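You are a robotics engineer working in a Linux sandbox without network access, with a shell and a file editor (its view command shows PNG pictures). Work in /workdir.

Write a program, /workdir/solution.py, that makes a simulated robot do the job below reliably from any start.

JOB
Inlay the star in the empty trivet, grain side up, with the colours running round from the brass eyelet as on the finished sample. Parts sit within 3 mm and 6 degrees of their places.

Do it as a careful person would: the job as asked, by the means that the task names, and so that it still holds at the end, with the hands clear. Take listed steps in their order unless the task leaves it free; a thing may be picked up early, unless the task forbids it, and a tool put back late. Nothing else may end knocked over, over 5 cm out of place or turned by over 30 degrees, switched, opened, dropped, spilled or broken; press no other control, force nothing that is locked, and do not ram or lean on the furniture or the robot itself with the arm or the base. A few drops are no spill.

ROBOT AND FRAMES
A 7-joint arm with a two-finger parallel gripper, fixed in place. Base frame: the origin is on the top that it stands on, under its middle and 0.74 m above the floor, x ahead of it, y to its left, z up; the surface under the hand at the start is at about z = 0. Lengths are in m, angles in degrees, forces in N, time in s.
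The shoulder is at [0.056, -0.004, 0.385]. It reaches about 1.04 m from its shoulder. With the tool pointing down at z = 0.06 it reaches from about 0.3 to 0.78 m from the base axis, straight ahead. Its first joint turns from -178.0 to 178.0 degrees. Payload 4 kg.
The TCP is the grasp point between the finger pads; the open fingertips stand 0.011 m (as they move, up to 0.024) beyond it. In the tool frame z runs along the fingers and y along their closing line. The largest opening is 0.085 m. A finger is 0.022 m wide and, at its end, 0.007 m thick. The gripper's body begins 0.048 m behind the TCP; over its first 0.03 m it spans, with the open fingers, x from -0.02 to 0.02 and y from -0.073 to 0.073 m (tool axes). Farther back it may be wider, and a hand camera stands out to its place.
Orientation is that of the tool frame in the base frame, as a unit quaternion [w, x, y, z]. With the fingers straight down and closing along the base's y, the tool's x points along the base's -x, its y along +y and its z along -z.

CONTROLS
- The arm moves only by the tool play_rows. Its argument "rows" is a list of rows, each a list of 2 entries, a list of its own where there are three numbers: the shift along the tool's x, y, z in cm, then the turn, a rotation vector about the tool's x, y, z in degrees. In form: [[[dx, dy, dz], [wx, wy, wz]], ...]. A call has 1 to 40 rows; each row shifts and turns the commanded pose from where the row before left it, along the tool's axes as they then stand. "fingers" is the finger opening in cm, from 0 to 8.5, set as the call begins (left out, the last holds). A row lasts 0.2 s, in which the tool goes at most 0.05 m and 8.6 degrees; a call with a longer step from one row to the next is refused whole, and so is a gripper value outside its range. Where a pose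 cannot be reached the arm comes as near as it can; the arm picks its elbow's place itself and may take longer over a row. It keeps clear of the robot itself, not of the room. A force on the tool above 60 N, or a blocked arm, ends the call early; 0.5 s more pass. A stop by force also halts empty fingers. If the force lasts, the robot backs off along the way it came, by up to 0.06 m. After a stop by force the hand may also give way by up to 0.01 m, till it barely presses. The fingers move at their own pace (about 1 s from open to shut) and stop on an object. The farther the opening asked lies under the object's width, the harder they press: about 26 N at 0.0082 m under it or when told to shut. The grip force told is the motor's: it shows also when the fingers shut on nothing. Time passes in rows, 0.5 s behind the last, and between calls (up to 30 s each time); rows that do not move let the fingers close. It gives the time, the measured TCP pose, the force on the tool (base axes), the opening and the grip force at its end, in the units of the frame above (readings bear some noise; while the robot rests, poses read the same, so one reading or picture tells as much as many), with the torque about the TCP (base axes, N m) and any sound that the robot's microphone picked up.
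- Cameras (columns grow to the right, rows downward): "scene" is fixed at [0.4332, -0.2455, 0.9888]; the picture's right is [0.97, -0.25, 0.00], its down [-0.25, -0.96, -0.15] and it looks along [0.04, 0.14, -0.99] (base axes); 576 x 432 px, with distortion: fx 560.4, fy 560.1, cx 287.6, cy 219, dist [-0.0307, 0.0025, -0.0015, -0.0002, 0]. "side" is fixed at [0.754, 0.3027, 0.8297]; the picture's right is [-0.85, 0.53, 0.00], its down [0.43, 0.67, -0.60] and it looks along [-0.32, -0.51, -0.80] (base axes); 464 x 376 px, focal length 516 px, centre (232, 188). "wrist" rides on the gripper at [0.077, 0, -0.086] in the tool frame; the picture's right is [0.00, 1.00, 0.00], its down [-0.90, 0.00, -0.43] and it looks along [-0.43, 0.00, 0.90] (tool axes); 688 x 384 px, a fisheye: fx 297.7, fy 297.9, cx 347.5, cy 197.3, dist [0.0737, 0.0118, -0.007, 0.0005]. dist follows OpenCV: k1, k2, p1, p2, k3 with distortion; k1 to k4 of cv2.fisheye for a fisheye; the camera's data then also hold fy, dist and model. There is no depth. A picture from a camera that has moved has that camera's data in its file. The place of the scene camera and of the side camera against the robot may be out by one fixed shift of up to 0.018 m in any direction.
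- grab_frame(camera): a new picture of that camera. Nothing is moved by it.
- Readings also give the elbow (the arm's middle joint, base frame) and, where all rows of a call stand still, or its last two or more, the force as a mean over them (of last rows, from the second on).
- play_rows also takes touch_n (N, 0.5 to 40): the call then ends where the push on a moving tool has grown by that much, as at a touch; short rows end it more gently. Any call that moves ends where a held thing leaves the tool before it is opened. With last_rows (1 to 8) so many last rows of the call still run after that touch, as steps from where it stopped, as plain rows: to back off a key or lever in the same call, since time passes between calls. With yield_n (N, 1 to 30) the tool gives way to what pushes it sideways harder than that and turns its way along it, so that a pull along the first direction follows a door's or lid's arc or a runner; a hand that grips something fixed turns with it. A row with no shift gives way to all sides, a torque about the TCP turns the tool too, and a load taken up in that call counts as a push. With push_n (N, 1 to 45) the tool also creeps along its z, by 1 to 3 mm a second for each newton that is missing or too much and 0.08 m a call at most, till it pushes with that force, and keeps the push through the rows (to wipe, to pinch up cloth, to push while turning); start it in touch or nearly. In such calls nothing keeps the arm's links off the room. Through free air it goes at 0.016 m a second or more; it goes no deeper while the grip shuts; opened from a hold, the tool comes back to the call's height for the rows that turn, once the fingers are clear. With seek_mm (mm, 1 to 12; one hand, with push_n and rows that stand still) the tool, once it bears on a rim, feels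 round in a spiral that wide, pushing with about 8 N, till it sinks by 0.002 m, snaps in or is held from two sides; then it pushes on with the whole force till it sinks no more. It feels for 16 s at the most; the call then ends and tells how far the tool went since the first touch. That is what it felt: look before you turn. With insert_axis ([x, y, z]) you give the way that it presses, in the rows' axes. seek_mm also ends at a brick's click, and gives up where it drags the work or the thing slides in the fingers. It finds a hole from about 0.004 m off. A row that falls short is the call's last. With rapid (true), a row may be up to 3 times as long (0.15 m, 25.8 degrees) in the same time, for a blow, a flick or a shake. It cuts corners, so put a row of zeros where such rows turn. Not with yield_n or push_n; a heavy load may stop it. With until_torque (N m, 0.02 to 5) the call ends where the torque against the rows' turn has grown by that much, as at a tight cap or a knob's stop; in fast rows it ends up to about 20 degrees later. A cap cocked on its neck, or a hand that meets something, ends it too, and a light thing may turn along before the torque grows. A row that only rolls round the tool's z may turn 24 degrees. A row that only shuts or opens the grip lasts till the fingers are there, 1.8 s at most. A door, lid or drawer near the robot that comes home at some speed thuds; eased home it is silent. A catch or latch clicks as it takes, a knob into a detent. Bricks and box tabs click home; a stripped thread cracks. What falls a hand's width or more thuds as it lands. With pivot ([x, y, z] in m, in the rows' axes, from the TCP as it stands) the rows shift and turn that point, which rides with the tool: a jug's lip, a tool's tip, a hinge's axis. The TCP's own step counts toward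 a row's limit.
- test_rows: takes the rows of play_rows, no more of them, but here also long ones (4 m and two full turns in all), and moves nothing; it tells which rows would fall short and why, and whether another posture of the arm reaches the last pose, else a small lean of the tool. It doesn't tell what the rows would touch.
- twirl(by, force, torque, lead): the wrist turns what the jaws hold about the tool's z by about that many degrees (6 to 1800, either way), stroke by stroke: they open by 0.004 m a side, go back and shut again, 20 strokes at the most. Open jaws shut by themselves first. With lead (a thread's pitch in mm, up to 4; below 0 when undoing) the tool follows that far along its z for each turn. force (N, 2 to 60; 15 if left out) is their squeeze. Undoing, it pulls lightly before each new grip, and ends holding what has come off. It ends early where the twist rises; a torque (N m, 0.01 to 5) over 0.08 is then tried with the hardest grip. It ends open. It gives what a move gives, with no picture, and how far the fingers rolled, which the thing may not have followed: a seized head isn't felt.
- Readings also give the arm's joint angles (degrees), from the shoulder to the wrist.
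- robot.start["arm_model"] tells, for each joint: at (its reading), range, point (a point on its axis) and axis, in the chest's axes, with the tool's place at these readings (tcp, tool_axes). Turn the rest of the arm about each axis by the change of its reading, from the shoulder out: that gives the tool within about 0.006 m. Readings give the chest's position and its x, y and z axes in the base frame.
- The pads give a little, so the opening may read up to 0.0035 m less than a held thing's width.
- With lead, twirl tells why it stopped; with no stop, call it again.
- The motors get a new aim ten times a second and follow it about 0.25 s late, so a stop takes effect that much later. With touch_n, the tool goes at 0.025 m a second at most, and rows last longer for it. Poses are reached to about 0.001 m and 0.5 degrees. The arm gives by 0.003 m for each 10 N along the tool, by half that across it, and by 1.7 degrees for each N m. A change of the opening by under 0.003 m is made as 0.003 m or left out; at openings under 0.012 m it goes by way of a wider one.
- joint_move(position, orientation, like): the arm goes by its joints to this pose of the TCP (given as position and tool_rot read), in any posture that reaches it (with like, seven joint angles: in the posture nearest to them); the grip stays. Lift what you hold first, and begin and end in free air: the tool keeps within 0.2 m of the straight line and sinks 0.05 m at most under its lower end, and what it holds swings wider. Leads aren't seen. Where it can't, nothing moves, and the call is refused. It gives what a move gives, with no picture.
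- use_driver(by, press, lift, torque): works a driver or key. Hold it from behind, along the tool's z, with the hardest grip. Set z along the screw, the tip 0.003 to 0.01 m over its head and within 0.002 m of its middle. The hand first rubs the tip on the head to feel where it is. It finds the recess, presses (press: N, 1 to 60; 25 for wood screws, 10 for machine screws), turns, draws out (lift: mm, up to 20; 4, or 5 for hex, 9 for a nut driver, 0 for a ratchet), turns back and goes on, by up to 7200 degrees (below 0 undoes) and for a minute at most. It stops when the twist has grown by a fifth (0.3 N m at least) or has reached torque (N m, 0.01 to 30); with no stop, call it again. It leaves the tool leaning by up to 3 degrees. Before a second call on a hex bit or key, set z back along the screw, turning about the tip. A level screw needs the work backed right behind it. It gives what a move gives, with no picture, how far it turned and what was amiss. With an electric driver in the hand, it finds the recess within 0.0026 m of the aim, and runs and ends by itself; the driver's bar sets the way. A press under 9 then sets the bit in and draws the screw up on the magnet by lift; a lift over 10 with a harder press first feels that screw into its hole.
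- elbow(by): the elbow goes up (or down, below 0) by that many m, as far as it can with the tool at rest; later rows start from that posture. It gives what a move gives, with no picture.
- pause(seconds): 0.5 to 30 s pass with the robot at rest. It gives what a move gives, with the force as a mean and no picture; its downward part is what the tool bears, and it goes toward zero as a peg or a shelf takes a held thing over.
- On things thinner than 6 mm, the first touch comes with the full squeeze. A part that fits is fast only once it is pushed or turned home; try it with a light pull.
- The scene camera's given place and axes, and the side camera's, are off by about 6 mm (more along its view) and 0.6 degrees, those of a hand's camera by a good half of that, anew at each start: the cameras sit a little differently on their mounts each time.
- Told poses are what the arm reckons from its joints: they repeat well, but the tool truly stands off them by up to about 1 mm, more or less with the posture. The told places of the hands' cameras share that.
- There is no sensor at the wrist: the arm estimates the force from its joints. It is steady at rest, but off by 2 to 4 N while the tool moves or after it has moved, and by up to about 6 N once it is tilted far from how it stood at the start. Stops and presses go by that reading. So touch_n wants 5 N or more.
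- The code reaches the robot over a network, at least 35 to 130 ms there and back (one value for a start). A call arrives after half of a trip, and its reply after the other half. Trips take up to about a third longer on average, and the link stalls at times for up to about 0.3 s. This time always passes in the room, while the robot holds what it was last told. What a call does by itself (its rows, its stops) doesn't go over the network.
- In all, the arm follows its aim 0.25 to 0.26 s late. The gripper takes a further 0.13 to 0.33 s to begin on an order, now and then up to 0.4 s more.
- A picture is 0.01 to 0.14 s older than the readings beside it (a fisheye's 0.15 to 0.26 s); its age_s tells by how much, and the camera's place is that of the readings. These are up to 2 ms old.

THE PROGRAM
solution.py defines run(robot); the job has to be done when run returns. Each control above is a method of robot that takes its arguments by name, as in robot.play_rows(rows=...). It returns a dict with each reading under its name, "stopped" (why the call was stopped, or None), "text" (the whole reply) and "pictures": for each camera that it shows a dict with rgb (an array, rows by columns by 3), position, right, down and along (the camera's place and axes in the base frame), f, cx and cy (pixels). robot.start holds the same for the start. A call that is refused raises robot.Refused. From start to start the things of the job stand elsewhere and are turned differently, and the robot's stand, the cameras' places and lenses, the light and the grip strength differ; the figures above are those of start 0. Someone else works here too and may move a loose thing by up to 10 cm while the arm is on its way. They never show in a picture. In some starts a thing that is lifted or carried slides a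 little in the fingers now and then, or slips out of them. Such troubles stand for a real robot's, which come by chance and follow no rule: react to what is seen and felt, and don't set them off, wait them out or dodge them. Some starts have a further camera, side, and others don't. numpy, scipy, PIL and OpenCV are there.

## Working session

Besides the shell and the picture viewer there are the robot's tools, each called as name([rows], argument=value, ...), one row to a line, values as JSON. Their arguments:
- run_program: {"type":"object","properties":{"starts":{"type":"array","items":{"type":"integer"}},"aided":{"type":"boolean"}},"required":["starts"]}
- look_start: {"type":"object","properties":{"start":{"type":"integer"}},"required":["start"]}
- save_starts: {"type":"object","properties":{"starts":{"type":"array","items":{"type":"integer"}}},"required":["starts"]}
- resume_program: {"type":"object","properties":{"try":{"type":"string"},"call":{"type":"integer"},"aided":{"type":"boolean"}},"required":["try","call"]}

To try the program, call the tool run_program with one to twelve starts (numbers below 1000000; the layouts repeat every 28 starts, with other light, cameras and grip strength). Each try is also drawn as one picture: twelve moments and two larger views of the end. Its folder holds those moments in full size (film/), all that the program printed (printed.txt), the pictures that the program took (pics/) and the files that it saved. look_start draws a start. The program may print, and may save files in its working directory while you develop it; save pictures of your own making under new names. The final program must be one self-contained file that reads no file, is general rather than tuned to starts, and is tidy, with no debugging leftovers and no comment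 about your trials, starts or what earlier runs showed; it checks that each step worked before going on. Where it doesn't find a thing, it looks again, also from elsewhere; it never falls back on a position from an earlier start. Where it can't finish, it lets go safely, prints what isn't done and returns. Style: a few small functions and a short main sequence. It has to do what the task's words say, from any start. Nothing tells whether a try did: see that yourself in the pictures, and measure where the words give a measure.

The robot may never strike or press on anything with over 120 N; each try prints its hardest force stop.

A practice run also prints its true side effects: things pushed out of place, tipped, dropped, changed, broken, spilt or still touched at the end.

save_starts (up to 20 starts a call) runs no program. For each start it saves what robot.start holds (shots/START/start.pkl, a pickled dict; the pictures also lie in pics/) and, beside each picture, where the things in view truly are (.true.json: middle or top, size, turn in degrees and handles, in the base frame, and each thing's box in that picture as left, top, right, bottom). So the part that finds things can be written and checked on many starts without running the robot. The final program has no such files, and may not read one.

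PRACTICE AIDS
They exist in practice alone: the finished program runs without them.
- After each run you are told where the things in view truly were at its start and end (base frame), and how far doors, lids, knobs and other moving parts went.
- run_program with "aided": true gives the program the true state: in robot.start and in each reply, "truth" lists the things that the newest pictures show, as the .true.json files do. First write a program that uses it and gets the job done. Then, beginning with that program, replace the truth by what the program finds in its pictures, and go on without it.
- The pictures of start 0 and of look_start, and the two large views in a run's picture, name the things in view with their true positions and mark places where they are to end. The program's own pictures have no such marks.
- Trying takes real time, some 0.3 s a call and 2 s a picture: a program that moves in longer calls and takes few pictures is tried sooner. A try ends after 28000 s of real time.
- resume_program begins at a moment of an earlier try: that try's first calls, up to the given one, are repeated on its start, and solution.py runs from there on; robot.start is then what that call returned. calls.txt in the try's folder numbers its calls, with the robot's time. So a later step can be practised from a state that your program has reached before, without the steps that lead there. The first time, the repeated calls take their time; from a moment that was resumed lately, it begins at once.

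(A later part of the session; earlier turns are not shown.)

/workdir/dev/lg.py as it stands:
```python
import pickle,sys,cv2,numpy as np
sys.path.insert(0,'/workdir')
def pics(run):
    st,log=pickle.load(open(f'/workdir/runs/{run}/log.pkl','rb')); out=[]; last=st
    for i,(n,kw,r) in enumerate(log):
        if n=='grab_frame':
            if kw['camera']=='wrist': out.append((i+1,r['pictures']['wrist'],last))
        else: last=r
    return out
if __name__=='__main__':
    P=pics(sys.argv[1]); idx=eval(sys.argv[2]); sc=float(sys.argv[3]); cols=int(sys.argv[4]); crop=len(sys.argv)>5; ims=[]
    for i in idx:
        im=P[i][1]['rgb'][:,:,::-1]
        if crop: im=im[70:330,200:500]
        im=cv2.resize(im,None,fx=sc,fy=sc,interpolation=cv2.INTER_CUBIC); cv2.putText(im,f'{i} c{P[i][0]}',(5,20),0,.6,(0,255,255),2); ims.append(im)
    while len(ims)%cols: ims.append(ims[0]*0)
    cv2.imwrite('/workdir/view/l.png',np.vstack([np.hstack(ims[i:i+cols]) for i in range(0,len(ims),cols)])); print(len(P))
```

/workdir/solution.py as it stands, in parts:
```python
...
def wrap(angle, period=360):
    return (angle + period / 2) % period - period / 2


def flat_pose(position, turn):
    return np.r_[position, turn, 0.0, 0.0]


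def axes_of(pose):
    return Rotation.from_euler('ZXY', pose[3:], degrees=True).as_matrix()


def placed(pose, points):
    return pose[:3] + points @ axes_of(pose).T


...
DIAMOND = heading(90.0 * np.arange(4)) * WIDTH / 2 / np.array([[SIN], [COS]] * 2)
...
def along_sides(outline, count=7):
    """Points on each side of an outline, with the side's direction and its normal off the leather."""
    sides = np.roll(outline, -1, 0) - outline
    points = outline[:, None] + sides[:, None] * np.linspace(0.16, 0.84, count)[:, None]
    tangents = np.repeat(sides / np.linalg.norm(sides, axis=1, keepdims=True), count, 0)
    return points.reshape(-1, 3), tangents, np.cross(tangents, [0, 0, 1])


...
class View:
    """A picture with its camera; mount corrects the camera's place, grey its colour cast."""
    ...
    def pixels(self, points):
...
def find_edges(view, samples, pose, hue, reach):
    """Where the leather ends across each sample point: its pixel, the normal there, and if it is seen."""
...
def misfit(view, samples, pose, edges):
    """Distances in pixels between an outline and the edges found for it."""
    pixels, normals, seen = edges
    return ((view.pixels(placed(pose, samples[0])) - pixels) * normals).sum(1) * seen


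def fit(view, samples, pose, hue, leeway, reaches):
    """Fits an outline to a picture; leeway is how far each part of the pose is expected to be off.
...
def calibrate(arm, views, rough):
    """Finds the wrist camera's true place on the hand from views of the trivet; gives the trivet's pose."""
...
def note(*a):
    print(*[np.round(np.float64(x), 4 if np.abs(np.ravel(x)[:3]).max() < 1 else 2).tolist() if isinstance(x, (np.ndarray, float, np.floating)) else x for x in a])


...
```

```bash
cd /workdir && cat runs/007_start0/printed.txt | cut -c1-220 && ls runs/007_start0 runs/007_start0/film
```

```text
   err [-0.6, -0.6, 0.0] F [1.1, 0.0, 0.5]
   err [-0.3, -0.2, -0.2] F [0.3, 0.2, -0.9]
   err [0.2, 0.4, -0.5] F [1.5, 0.8, -0.1]
   err [0.1, 0.5, -0.7] F [1.6, 0.7, -0.5]
   err [0.1, 0.4, 0.7] F [1.4, 1.5, -0.8]
  sighting [0.436, -0.1812, 0.0133, 135.0212, 0.0, 0.0]
  sighting [0.4324, -0.1794, 0.0141, 135.0611, 0.0, 0.0]
  sighting [0.4333, -0.1801, 0.0118, 135.1158, 0.0, 0.0]
  sighting [0.4346, -0.1788, 0.0121, 135.0729, 0.0, 0.0]
  sighting [0.4359, -0.1802, 0.0121, 135.0553, 0.0, 0.0]
mount [0.45, 1.98, -5.53] [-0.0461, 0.2396, 0.047] res 0.1793 grey [0.0, 0.01, 5.1]
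trivet [0.4345, -0.1801, 0.018, 135.0893, 0.0, 0.0]
readings Counter({('blue', 'green', 'cream', 'red', 'blue', 'green', 'cream', 'red'): 3})
   red [0.6005, -0.2901, 0.018, 24.0] 0.621
   red [0.5605, 0.0239, 0.018, 114.0] 0.5335
   green [0.5865, -0.0941, 0.018, 114.0] 0.4312
   blue [0.5385, -0.3561, 0.018, 24.0] 0.4054
   green [0.7365, -0.1581, 0.018, 24.0] 0.3939
   cream [0.5165, -0.0221, 0.018, 114.0] 0.3717
   blue [0.6285, -0.0421, 0.018, 108.0] 0.3316
   cream [0.6725, -0.2241, 0.018, 24.0] 0.2427
   err [-0.83, 0.29, -1.9] F [1.5, 0.8, -0.2]
   stopped: stopped in row 10: the force on the tool changed by as much as was asked; the commanded pose now lies on the row's line, as far along as the tool got
   err [0.12, -0.08, 1.9] F [0.3, 2.0, 5.2]
GAP 0 0.0179 0.0 0.0175
   err [-0.19, -0.35, -2.13] F [-0.2, 0.9, -0.1]
   stopped: stopped in row 9: the force on the tool changed by as much as was asked; the commanded pose now lies on the row's line, as far along as the tool got
   err [0.23, 0.13, 1.9] F [-0.2, 0.4, 4.3]
GAP 1.6 0.0181 0.016 0.0173
   err [-0.62, 0.58, -2.41] F [1.8, 0.4, 0.3]
   stopped: stopped in row 9: the force on the tool changed by as much as was asked; the commanded pose now lies on the row's line, as far along as the tool got
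   err [0.23, 0.03, 1.9] F [0.1, 1.0, 4.3]
GAP 2.0 0.0181 0.0201 0.0175
   err [-0.32, 0.68, -2.51] F [1.0, -0.9, 1.0]
   stopped: stopped in row 10: the force on the tool changed by as much as was asked; the commanded pose now lies on the row's line, as far along as the tool got
   err [0.12, 0.12, 1.7] F [0.7, 1.6, 5.3]
GAP 3.2 0.0173 0.032 0.0174
   err [-0.7, -0.04, -2.35] F [0.0, 1.6, -1.6]
   stopped: stopped in row 10: the force on the tool changed by as much as was asked; the commanded pose now lies on the row's line, as far along as the tool got
   err [0.22, 0.02, 1.9] F [-0.1, 1.7, 3.5]
GAP 3.9 0.0167 0.0393 0.0175
   err [-0.39, -0.35, -2.33] F [0.6, -0.1, -0.6]
   stopped: stopped in row 10: the force on the tool changed by as much as was asked; the commanded pose now lies on the row's line, as far along as the tool got
   err [0.22, 0.02, 1.9] F [-0.2, 1.5, 4.5]
GAP 4.6 0.0157 0.0461 0.0173
   err [0.51, 0.15, -2.33] F [0.5, 0.6, -1.2]
   stopped: stopped in row 10: the force on the tool changed by as much as was asked; the commanded pose now lies on the row's line, as far along as the tool got
   err [0.02, 0.02, 1.9] F [0.3, 0.4, 4.5]
GAP 3.2 0.0172 0.032 0.0175
   err [-0.49, 0.05, -2.03] F [1.1, 1.3, -0.3]
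   stopped: stopped in row 9: the force on the tool changed by as much as was asked; the commanded pose now lies on the row's line, as far along as the tool got
   err [0.22, -0.08, 1.8] F [-0.2, 1.4, 5.1]
GAP 1.6 0.0184 0.0156 0.0172
   err [0.01, 0.25, -2.53] F [-0.1, 0.7, -0.7]
   stopped: stopped in row 8: the force on the tool changed by as much as was asked; the commanded pose now lies on the row's line, as far along as the tool got
   err [0.22, -0.18, 2.0] F [-0.5, 0.5, 4.9]
finger 0.0182 0.0173
0.0243
pick blue [0.5385, -0.3561, 0.018, 24.0] yaw 226.5 lean 0
   err [-0.81, 0.04, -1.97] F [0.6, 0.5, -1.0]
   fit blue [536.97, -357.27, 19.08, 22.31, 0.0, 0.0] [9.0, 9.0, 9.0]
   err [0.4274, 0.4674, -0.3591] F [1.9, 0.5, 0.6]
   stopped: stopped in row 11: the force on the tool changed by as much as was asked; the commanded pose now lies on the row's line, as far along as the tool got
   err [-0.16, 0.06, 2.0] F [0.2, 0.3, 3.5]
  top 0.0189
   err [0.02, 0.46, -2.0] F [1.0, 0.9, 0.7]
   fit blue [536.79, -357.1, 18.87, 22.36, 0.0, 0.0] [9.0, 9.0, 9.0]
   err [-0.5032, 0.0945, -0.2] F [1.1, 0.8, 0.1]
  gap 0.032 18.7 depth 0.0041
   err [1.07, 0.11, 0.27] F [1.3, 1.5, -1.1]
   fit blue [395.06, -162.98, 27.27, 158.8, 0.0, 0.0] [9.0, 6.0, 4.0]
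   fit blue [390.24, -163.05, 22.39, 157.46, 0.0, 0.0] [9.0, 9.0, 9.0]
  star [-0.1449, 0.1915, -0.3998, 0.0469] inhand [0.5475, -0.1201, -0.0] 1.21 error [-2.48, -0.78, -9.67, -1.16]
   err [0.0827, 0.3762, 0.4] F [0.7, -0.5, -0.6]
   fit blue [393.38, -163.66, 27.67, 157.87, 0.0, 0.0] [9.0, 5.0, 4.0]
   fit blue [387.44, -163.63, 21.71, 156.26, 0.0, 0.0] [9.0, 9.0, 9.0]
  star [-0.0234, -0.0304, -0.3467, 0.0359] inhand [1.26, 0.13, -0.0] 1.44 error [-0.67, -0.31, -10.02, -0.24]
   err [-0.4304, -0.3869, -0.3] F [0.9, -0.1, -0.2]
   fit blue [391.68, -164.23, 27.37, 157.33, 0.0, 0.0] [9.0, 5.0, 4.0]
   fit blue [386.85, -164.18, 22.5, 155.99, 0.0, 0.0] [9.0, 9.0, 9.0]
  star [-0.298, 0.1149, -0.3888, 0.0426] inhand [0.6608, 0.0082, -0.0] 1.14 error [0.75, 0.4, -9.76, 0.31]
   err [0.4475, 0.2984, -0.4] F [1.1, -0.9, 0.2]
   fit blue [392.55, -163.52, 26.97, 157.76, 0.0, 0.0] [9.0, 6.0, 5.0]
   fit blue [387.14, -163.48, 21.56, 156.2, 0.0, 0.0] [9.0, 9.0, 9.0]
  star [-0.1452, 0.022, -0.2604, 0.0339] inhand [0.3322, 0.0067, -0.0] 1.27 error [0.04, -0.4, -9.23, -0.14]
   err [-0.7362, 0.1973, 0.0289] F [1.4, 0.7, 0.6]
  down 0.0289
   err [0.2, -0.3, 0.0685] F [1.6, 0.1, -1.0]
   fit blue [393.27, -163.69, 19.86, 157.53, 0.0, 0.0] [9.0, 9.0, 9.0, 9.0]
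  LAID [-0.5, -0.3, 2.1, -0.25]
pick cream [0.5165, -0.0221, 0.018, 114.0] yaw 91.5 lean 0
   err [0.2861, 0.2428, -0.4743] F [1.2, 0.2, -0.7]
   fit cream [516.44, -23.84, 21.18, 112.97, 0.0, 0.0] [9.0, 9.0, 9.0]
   err [-0.0429, -0.657, 0.3464] F [0.9, 0.4, -0.8]
   stopped: stopped in row 13: the force on the tool changed by as much as was asked; the commanded pose now lies on the row's line, as far along as the tool got
   err [0.13, -0.1, 1.9] F [0.5, 1.7, 4.3]
  top 0.0189
   err [-0.54, 0.24, -2.3] F [2.7, 0.6, -0.8]
   fit cream [516.74, -22.25, 18.88, 113.35, 0.0, 0.0] [9.0, 9.0, 9.0]
   err [-0.0398, -0.0509, 0.3] F [1.2, 1.1, -0.4]
  gap 0.032 19.8 depth 0.0036
   err [0.1591, 0.1479, -0.6208] F [1.0, 0.7, -0.3]
   fit cream [418.69, -220.53, 26.38, 246.37, 0.0, 0.0] [5.0, 7.0, 9.0]
   fit cream [415.83, -223.27, 22.32, 247.55, 0.0, 0.0] [9.0, 9.0, 9.0]
  star [-0.5064, -0.8262, -0.185, 0.1955] inhand [1.05, 0.3, -0.0] -1.22 error [-2.98, -1.57, -8.56, 1.41]
   err [0.0771, -0.2329, 0.0] F [1.3, 1.6, 0.3]
   fit cream [415.79, -221.94, 26.38, 247.68, 0.0, 0.0] [5.0, 7.0, 9.0]
   fit cream [413.14, -224.63, 22.55, 248.82, 0.0, 0.0] [8.0, 9.0, 9.0]
  star [-0.6101, -0.5993, -0.3751, 0.2194] inhand [1.33, 0.05, -0.0] -1.32 error [-0.16, 0.06, -8.75, 0.13]
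   err [0.1641, 0.5401, -0.3456] F [3.1, 1.9, -0.3]
  down -0.3456
   err [-0.1, -0.4, 0.3792] F [1.2, 1.2, -0.5]
   fit cream [417.28, -220.93, 20.19, 247.83, 0.0, 0.0] [9.0, 7.0, 9.0, 9.0]
  LAID [-1.41, 0.01, 2.28, 0.19]
pick blue [0.6285, -0.0421, 0.018, 108.0] yaw 130.5 lean 0
   err [-0.8139, 0.5428, 0.1257] F [0.7, 1.3, -0.6]
   fit blue [634.62, -46.43, 19.97, 113.34, 0.0, 0.0] [9.0, 9.0, 9.0, 9.0]
   err [-0.2183, -0.6734, 0.7519] F [1.9, 0.5, -0.4]
   stopped: stopped in row 13: the force on the tool changed by as much as was asked; the commanded pose now lies on the row's line, as far along as the tool got
   err [0.09, 0.09, 1.9] F [-0.3, 1.0, 2.4]
  top 0.0189
   err [-0.79, -0.1, -2.0] F [1.3, 1.3, -0.9]
   fit blue [633.93, -45.86, 18.91, 113.07, 0.0, 0.0] [9.0, 9.0, 9.0]
   err [0.2011, 0.433, 0.2] F [1.2, 2.1, 0.1]
  gap 0.032 19.8 depth 0.0037
   err [0.3158, -0.0214, 0.3053] F [1.0, 0.9, -0.8]
   fit blue [476.57, -197.12, 27.31, -20.78, 0.0, 0.0] [9.0, 7.0, 5.0]
   fit blue [481.0, -197.02, 22.88, -22.01, 0.0, 0.0] [9.0, 8.0, 8.0]
  star [-0.5718, -0.3279, -0.1551, -0.0187] inhand [-0.6688, -0.0185, 0.0] 1.64 error [-0.15, 1.11, -9.46, -1.65]
   err [0.3499, -0.3127, -0.5] F [1.7, 0.8, -0.1]
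   fit blue [476.56, -196.23, 26.81, -22.68, 0.0, 0.0] [9.0, 7.0, 5.0]
   fit blue [481.31, -196.26, 22.06, -24.0, 0.0, 0.0] [9.0, 9.0, 8.0]
  star [-0.6945, -0.5138, -0.3082, -0.0152] inhand [-0.4648, 0.0804, 0.0] 1.38 error [-0.27, 0.04, -9.11, 0.26]
   err [-0.03, -0.04, 2.21] F [0.4, 0.3, 3.8]
  down 2.21
   err [-0.4, 0.0, -1.99] F [0.6, 0.7, -0.8]
   fit blue [473.85, -196.96, 25.8, 337.08, 0.0, 0.0] [8.0, 9.0, 8.0, 9.0]
  LAID [-1.27, 0.17, 7.69, -0.49]
pick cream [0.6725, -0.2241, 0.018, 24.0] yaw 46.5 lean 0
   err [0.0861, -0.2572, -0.1743] F [2.0, 1.7, -0.3]
   fit cream [671.99, -223.8, 20.66, 22.26, 0.0, 0.0] [9.0, 9.0, 9.0]
   err [-0.3895, 0.104, -0.339] F [1.4, 0.7, -0.5]
  top None
Traceback (most recent call last):
  File "solution.py", line 613, in run
    _run(Proxy())
    ~~~~^^^^^^^^^
  File "solution.py", line 584, in run
    insert(arm, colour, trivet, number, *pick(arm, piece, slot_pose(trivet, number), middle))
                                         ~~~~^^^^^^^^^^^^^^^^^^^^^^^^^^^^^^^^^^^^^^^^^^^^^^^
  File "solution.py", line 520, in pick
    arm.move(pose[:3] + shift + [0, 0, 0.006], settle=True, fingers=OPEN)
    ~~~~~~~~^^^^^^^^^^^^^^^^^^^^^^^^^^^^^^^^^^^^^^^^^^^^^^^^^^^^^^^^^^^^^
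  File "solution.py", line 331, in move
    count = int(max(np.linalg.norm(way[:3]) / step, np.linalg.norm(way[3:]) / 8)) + 1
            ~~~^^^^^^^^^^^^^^^^^^^^^^^^^^^^^^^^^^^^^^^^^^^^^^^^^^^^^^^^^^^^^^^^^^
ValueError: cannot convert float NaN to integer
runs/007_start0:
calls.txt
film
film.png
log.pkl
pics
printed.txt
solution.py

runs/007_start0/film:
00_0s.png
01_13s.png
02_55s.png
03_65s.png
04_79s.png
05_99s.png
06_112s.png
07_136s.png
08_154s.png
09_172s.png
10_203s.png
11_219s.png
```

View /workdir/start0/pics/000_scene.png

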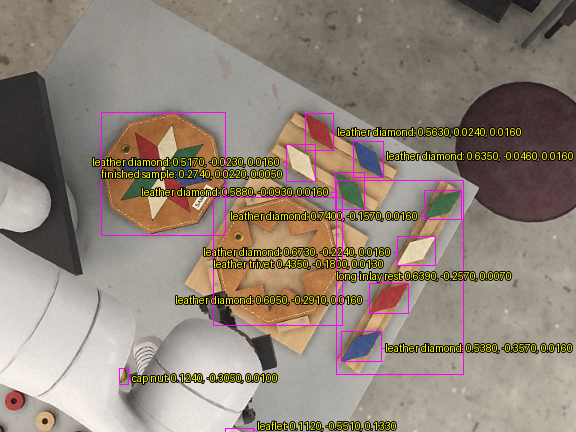

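```bash
cd /workdir && python3 dev/lg.py 007_start0 "[15,16,17,20,21,25,26,30]" 1.6 4 c && cat dev/an3.py && cat runs/007_start0/calls.txt | tail -30 | cut -c1-200
```

```text
32
from lg import *
import solution as S
from solution import *
P=pics('006_start0')
class A: pass
a=A(); V=[View(p[1]) for p in P[:5]]; a.grey=V[0].grey; V=[View(p[1],grey=a.grey) for p in P[:5]]
T=calibrate(a,V,np.array([.435,-.18,.018])); note(T)
for p in P[:6]: note(fit_star(View(p[1],a.mount,a.grey),T)*[1000,1000,1000,1,1,1])
for i,p,r in P[6:-1]:
    v=View(p,a.mount,a.grey); D=find_diamonds(v,np.r_[r['position'][:2],.019],.07)
    if D: print(i,round(r['position'][2],3),end=''); fit_diamond(v,D[0].colour,D[0].pose,[.004,.004,.004,4,0,0],(.005,.003,.002))
100 173.3 s play_rows
101 173.4 s grab_frame
102 175.4 s play_rows
103 176.7 s play_rows
104 178.7 s play_rows
105 178.7 s grab_frame
106 182.7 s play_rows
107 182.7 s grab_frame
108 185.2 s play_rows
109 188.6 s play_rows
110 189.6 s pause
111 191.2 s play_rows
112 192.7 s play_rows
113 192.7 s grab_frame
114 194.5 s play_rows
115 196.5 s play_rows
116 197.7 s play_rows
117 201.6 s play_rows
118 203.3 s play_rows
119 203.4 s grab_frame
120 205.0 s play_rows
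121 205.0 s grab_frame
122 207.0 s play_rows
123 208.4 s play_rows
124 210.3 s play_rows
125 210.4 s grab_frame
126 213.2 s play_rows
127 213.2 s grab_frame
128 215.7 s play_rows
129 218.6 s play_rows
```

View /workdir/view/l.png

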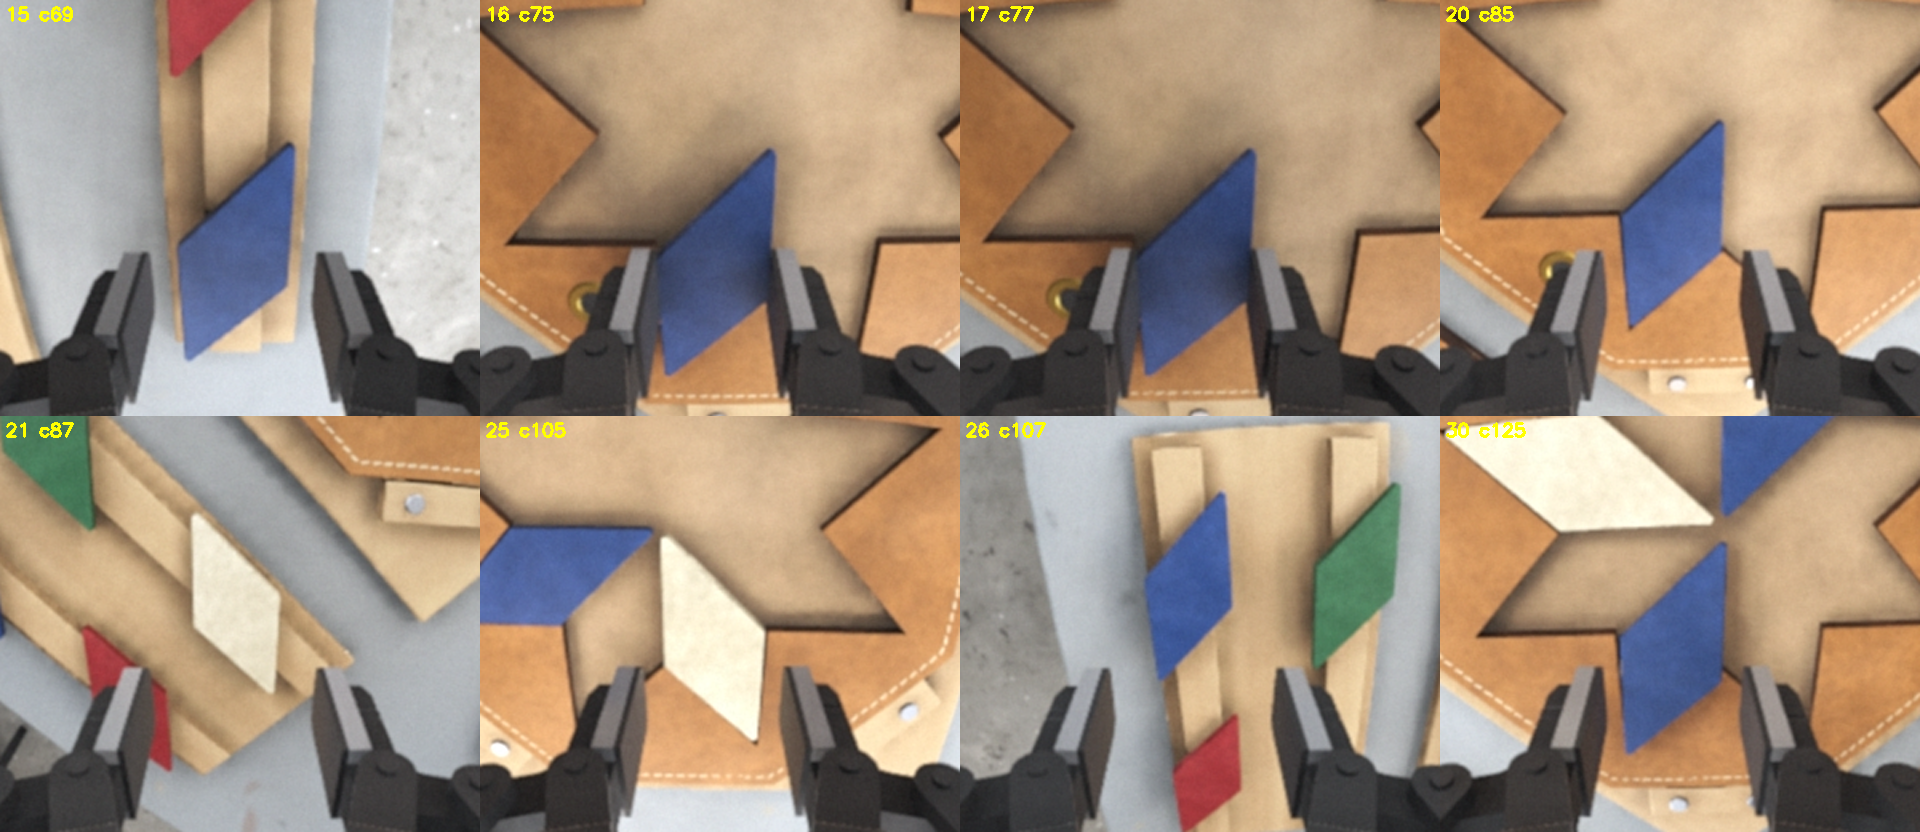

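```bash
cd /workdir/dev && cat > an4.py <<'E'
from lg import *
import solution as S
from solution import *
P=pics('007_start0')
class A: pass
a=A(); V=[View(p[1]) for p in P[:5]]; a.grey=V[0].grey; V=[View(p[1],grey=a.grey) for p in P[:5]]
T=calibrate(a,V,np.array([.435,-.18,.018])); note(T)
ims=[]
for i,col,pose in [(15,'blue',[536.79, -357.1, 18.87, 22.36]),(19,'blue',[392.55, -163.52, 26.97, 156.5]),(24,'cream',[415.79, -221.94, 26.38, 249.0]),(29,'blue',[476.56, -196.23, 26.81, -24.0])]:
    v=View(P[i][1],a.mount,a.grey); pose=flat_pose(np.array(pose[:3])/1000,pose[3])
    s=along_sides(DIAMOND,13)
    e=find_edges(v,s,pose,col,0.002)
    print(i,P[i][2]['position'],P[i][2]['finger_gap']); print(np.round(misfit(v,s,pose,e).reshape(4,-1),1))
    for lee in ([.003,.003,.003,3,0,0],[.003,.003,.003,3,5,5],[.003,.003,0,3,5,5]):
        p2,ag=fit(v,s,pose,col,lee,(0.003,0.002)); note(p2*[1000,1000,1000,1,1,1],ag.reshape(4,-1).sum(1))
    K=6; im=cv2.resize(v.rgb[140:320,290:410,::-1],None,fx=K,fy=K,interpolation=cv2.INTER_CUBIC)
    q=(v.pixels(placed(pose,along_sides(DIAMOND,13)[0]))-[290,140]+.5)*K-.5
    for x in q: cv2.circle(im,tuple(np.int32(x)),2,(0,255,255),-1)
    ims.append(im)
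cv2.imwrite('/workdir/view/l.png',np.hstack(ims)[::1])
E
python3 an4.py
```

```text
  sighting [0.436, -0.1812, 0.0133, 135.0212, 0.0, 0.0]
  sighting [0.4324, -0.1794, 0.0141, 135.0611, 0.0, 0.0]
  sighting [0.4333, -0.1801, 0.0118, 135.1158, 0.0, 0.0]
  sighting [0.4346, -0.1788, 0.0121, 135.0729, 0.0, 0.0]
  sighting [0.4359, -0.1802, 0.0121, 135.0553, 0.0, 0.0]
mount [0.45, 1.98, -5.53] [-0.0461, 0.2396, 0.047] res 0.1793 grey [0.0, 0.01, 5.1]
[0.4345, -0.1801, 0.018, 135.0893, 0.0, 0.0]
15 [0.5369, -0.3569, 0.0472] 0.0464
[[ 0.7  1.1  1.1  1.3  1.4  1.2  1.1  0.9  0.5  0.2  0.4  0.8  1.3]
 [-0.1  0.   0.1 -0.  -0.1  0.   0.  -0.1 -0.1 -0.1 -0.1  0.1 -0.1]
 [-0.   0.1  0.1 -0.  -0.1  0.   0.  -0.  -0.1 -0.   0.1  0.1 -0. ]
 [-0.2 -0.2 -0.1  0.  -0.  -0.1 -0.   0.   0.  -0.   0.1  0.2  0.1]]
[537.37, -356.55, 19.62, 22.66, 0.0, 0.0] [13.0, 13.0, 13.0, 13.0]
[537.14, -356.77, 18.98, 22.43, -1.34, 0.58] [13.0, 13.0, 13.0, 13.0]
[537.1, -356.81, 18.87, 22.39, -1.42, 0.7] [13.0, 13.0, 13.0, 13.0]
19 [0.3918, -0.1635, 0.0472] 0.032
[[ 1.1  1.   0.8  0.9  0.9  0.8  0.6  0.5  0.5  0.4  0.3  0.2  0. ]
 [-1.9 -1.6 -1.3 -1.4 -1.4 -1.3 -1.3 -1.3 -1.4 -1.3 -1.2 -1.3 -1.5]
 [ 3.   2.9  1.7  1.1  1.7  1.8  1.5  1.3  0.5  0.5  0.8  0.5  0.4]
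 [-2.  -1.8 -1.8 -1.9 -1.9 -1.9 -1.5 -1.4 -1.3 -1.1 -1.1 -1.2 -1.2]]
[392.74, -163.51, 27.04, 157.98, 0.0, 0.0] [13.0, 9.0, 12.0, 7.0]
[390.6, -163.68, 22.78, 156.99, 5.76, -4.22] [13.0, 12.0, 10.0, 13.0]
[392.7, -163.5, 26.97, 157.89, 0.76, 0.01] [13.0, 9.0, 12.0, 7.0]
24 [0.4148, -0.2229, 0.0471] 0.032
[[-1.3 -1.3 -1.2 -1.  -1.  -1.2 -1.3 -1.4 -1.7 -2.  -2.  -0.  -0. ]
 [ 2.1  2.2  2.5  2.6  2.8  2.8  2.8  3.1  3.3  3.5  3.6  3.5  3.8]
 [-1.4 -1.3 -1.4 -1.3 -1.2 -1.2 -1.4 -1.2 -1.2 -1.2 -1.2 -1.6 -1.6]
 [ 0.1  0.2  0.3  0.3  0.4  0.6  0.6  0.7  0.9  1.   1.1  1.2  1.3]]
[417.04, -220.66, 28.1, 247.17, 0.0, 0.0] [7.0, 13.0, 7.0, 13.0]
[415.11, -222.3, 22.94, 248.16, -7.77, -5.19] [11.0, 13.0, 11.0, 13.0]
[416.4, -221.24, 26.38, 247.6, -3.69, -1.2] [8.0, 13.0, 9.0, 13.0]
29 [0.4763, -0.1963, 0.0474] 0.032
[[ 1.   0.9  0.9  0.8  0.8  0.7  0.7  0.7  0.6  0.4  0.3  0.3  0.2]
 [-1.8 -1.8 -1.5 -1.3 -1.2 -1.1 -1.2 -1.2 -1.2 -1.3 -1.4 -1.5 -1.5]
 [ 3.3  2.9  2.9  2.9  2.6  2.5  2.3  2.1  2.   2.2  2.   1.9  1.8]
 [-2.2 -1.8 -1.7 -2.4 -2.  -1.8 -1.6 -1.3 -1.1 -1.  -1.  -1.3 -1.6]]
[475.38, -196.22, 27.86, -22.32, 0.0, 0.0] [13.0, 9.0, 13.0, 6.0]
[477.77, -196.06, 23.11, -23.26, 7.9, -4.47] [13.0, 11.0, 13.0, 13.0]
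[475.94, -196.24, 26.81, -22.6, 3.85, -0.32] [13.0, 9.0, 13.0, 7.0]
```

View /workdir/view/l.png

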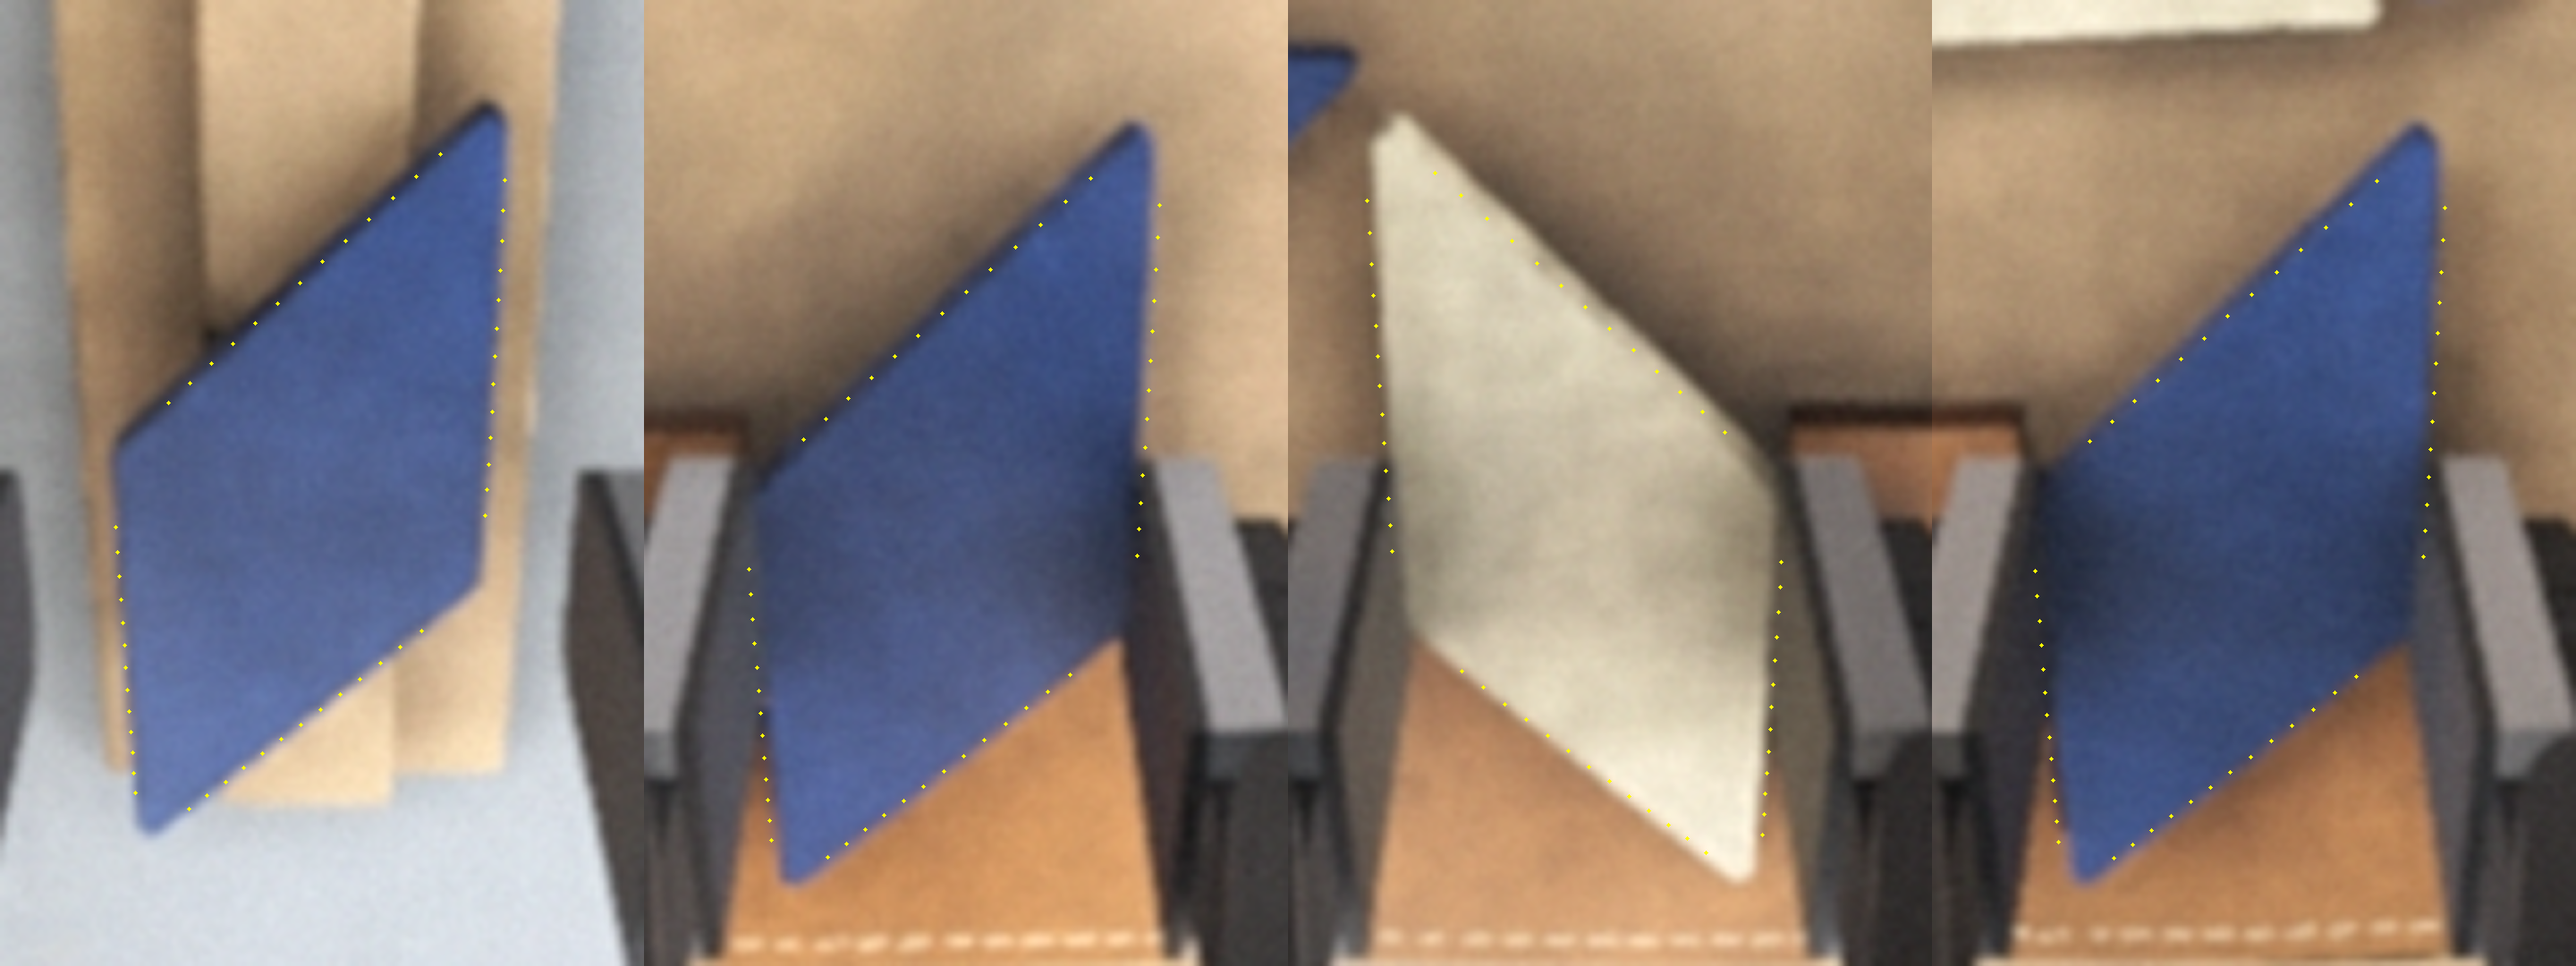

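```bash
cd /workdir/dev && cat > an5.py <<'E'
from lg import *
import solution as S
from solution import *
P=pics('007_start0')
class A: pass
a=A(); V=[View(p[1]) for p in P[:5]]; a.grey=V[0].grey; V=[View(p[1],grey=a.grey) for p in P[:5]]
T=calibrate(a,V,np.array([.435,-.18,.018])); note(T)
for i,col,pose,sk in [(16,'blue',[395.06, -162.98, 27.27, 157.6],-22.5),(19,'blue',[392.55, -163.52, 26.97, 156.5],-22.5),(23,'cream',[418.69, -220.53, 26.38,247.6],22.5),(24,'cream',[415.79, -221.94, 26.38, 249.0],22.5),(28,'blue',[476.57, -197.12, 27.31, -22.4],-22.5),(29,'blue',[476.56, -196.23, 26.81, -24.0],-22.5)]:
    v=View(P[i][1],a.mount,a.grey); pose=flat_pose(np.array(pose[:3])/1000,pose[3])
    r=P[i][2]; w,x,y,z=r['tool_rot']; ax=Rotation.from_quat([x,y,z,w]).as_matrix(); yaw=np.degrees(np.arctan2(-ax[0,1],ax[1,1]))
    sk=wrap(yaw-pose[3],180); sk=22.5*np.sign(sk)
    R=axes_of(flat_pose([0,0,0],sk))
    def outl(sx,sy): return (DIAMOND@R*[sx,sy,1])@R.T
    s=along_sides(outl(1.01,.96),13)
    e=find_edges(v,s,pose,col,0.003)
    tc=(v.position-placed(pose,s[0]))@axes_of(pose); wall=((tc*s[2]).sum(1)/tc[:,2])
    for use in (wall<0.22,wall<9):
        def res(c):
            return np.r_[misfit(v,along_sides(outl(c[0],c[1]),13),pose+[c[2]/1e3,c[3]/1e3,0,c[4],0,0],e)[use],(c[0]-1.02)*10]
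        o=least_squares(res,[1,1,0,0,0],loss='soft_l1',f_scale=.3)
        p=pose+[o.x[2]/1e3,o.x[3]/1e3,0,o.x[4],0,0]
        note(i,o.x[:2],'off',(p[:3]-r['position'])@ax*1000,'yaw',wrap(p[3]+sk-yaw,180),np.abs(o.fun).mean(), wall.reshape(4,-1).mean(1))
E
python3 an5.py
```

```text
  sighting [0.436, -0.1812, 0.0133, 135.0212, 0.0, 0.0]
  sighting [0.4324, -0.1794, 0.0141, 135.0611, 0.0, 0.0]
  sighting [0.4333, -0.1801, 0.0118, 135.1158, 0.0, 0.0]
  sighting [0.4346, -0.1788, 0.0121, 135.0729, 0.0, 0.0]
  sighting [0.4359, -0.1802, 0.0121, 135.0553, 0.0, 0.0]
mount [0.45, 1.98, -5.53] [-0.0461, 0.2396, 0.047] res 0.1793 grey [0.0, 0.01, 5.1]
[0.4345, -0.1801, 0.018, 135.0893, 0.0, 0.0]
16 [1.0, 0.95] off [0.26, -0.08, 20.23] yaw -0.3517 0.1065 [-0.612, -0.1387, 0.3222, -0.1439]
16 [1.03, 0.95] off [1.02, -0.08, 20.24] yaw -0.2974 0.1896 [-0.612, -0.1387, 0.3222, -0.1439]
19 [1.01, 0.95] off [0.12, 0.05, 20.23] yaw -0.4095 0.0825 [-0.6135, -0.1394, 0.3243, -0.1428]
19 [1.04, 0.95] off [0.88, 0.04, 20.24] yaw -0.3599 0.1731 [-0.6135, -0.1394, 0.3243, -0.1428]
23 [1.01, 0.96] off [0.6, 0.18, 20.73] yaw 0.5464 0.1301 [-0.1356, 0.3249, -0.1456, -0.6131]
23 [1.05, 0.96] off [1.7, 0.18, 20.73] yaw 0.4405 0.2631 [-0.1356, 0.3249, -0.1456, -0.6131]
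24 [1.01, 0.95] off [0.92, -0.04, 20.73] yaw 0.5571 0.1089 [-0.1357, 0.3244, -0.1457, -0.6129]
24 [1.05, 0.96] off [1.9, -0.04, 20.74] yaw 0.474 0.254 [-0.1357, 0.3244, -0.1457, -0.6129]
28 [0.9979, 0.9547] off [-1.13, -0.05, 20.59] yaw -0.2108 0.1578 [-0.6202, -0.1432, 0.3306, -0.1393]
28 [1.04, 0.96] off [0.05, -0.06, 20.59] yaw -0.1363 0.3115 [-0.6202, -0.1432, 0.3306, -0.1393]
29 [0.9966, 0.9522] off [-0.98, 0.06, 20.59] yaw -0.2549 0.1618 [-0.6184, -0.14, 0.3286, -0.1427]
29 [1.04, 0.96] off [0.24, 0.05, 20.59] yaw -0.156 0.3117 [-0.6184, -0.14, 0.3286, -0.1427]
```

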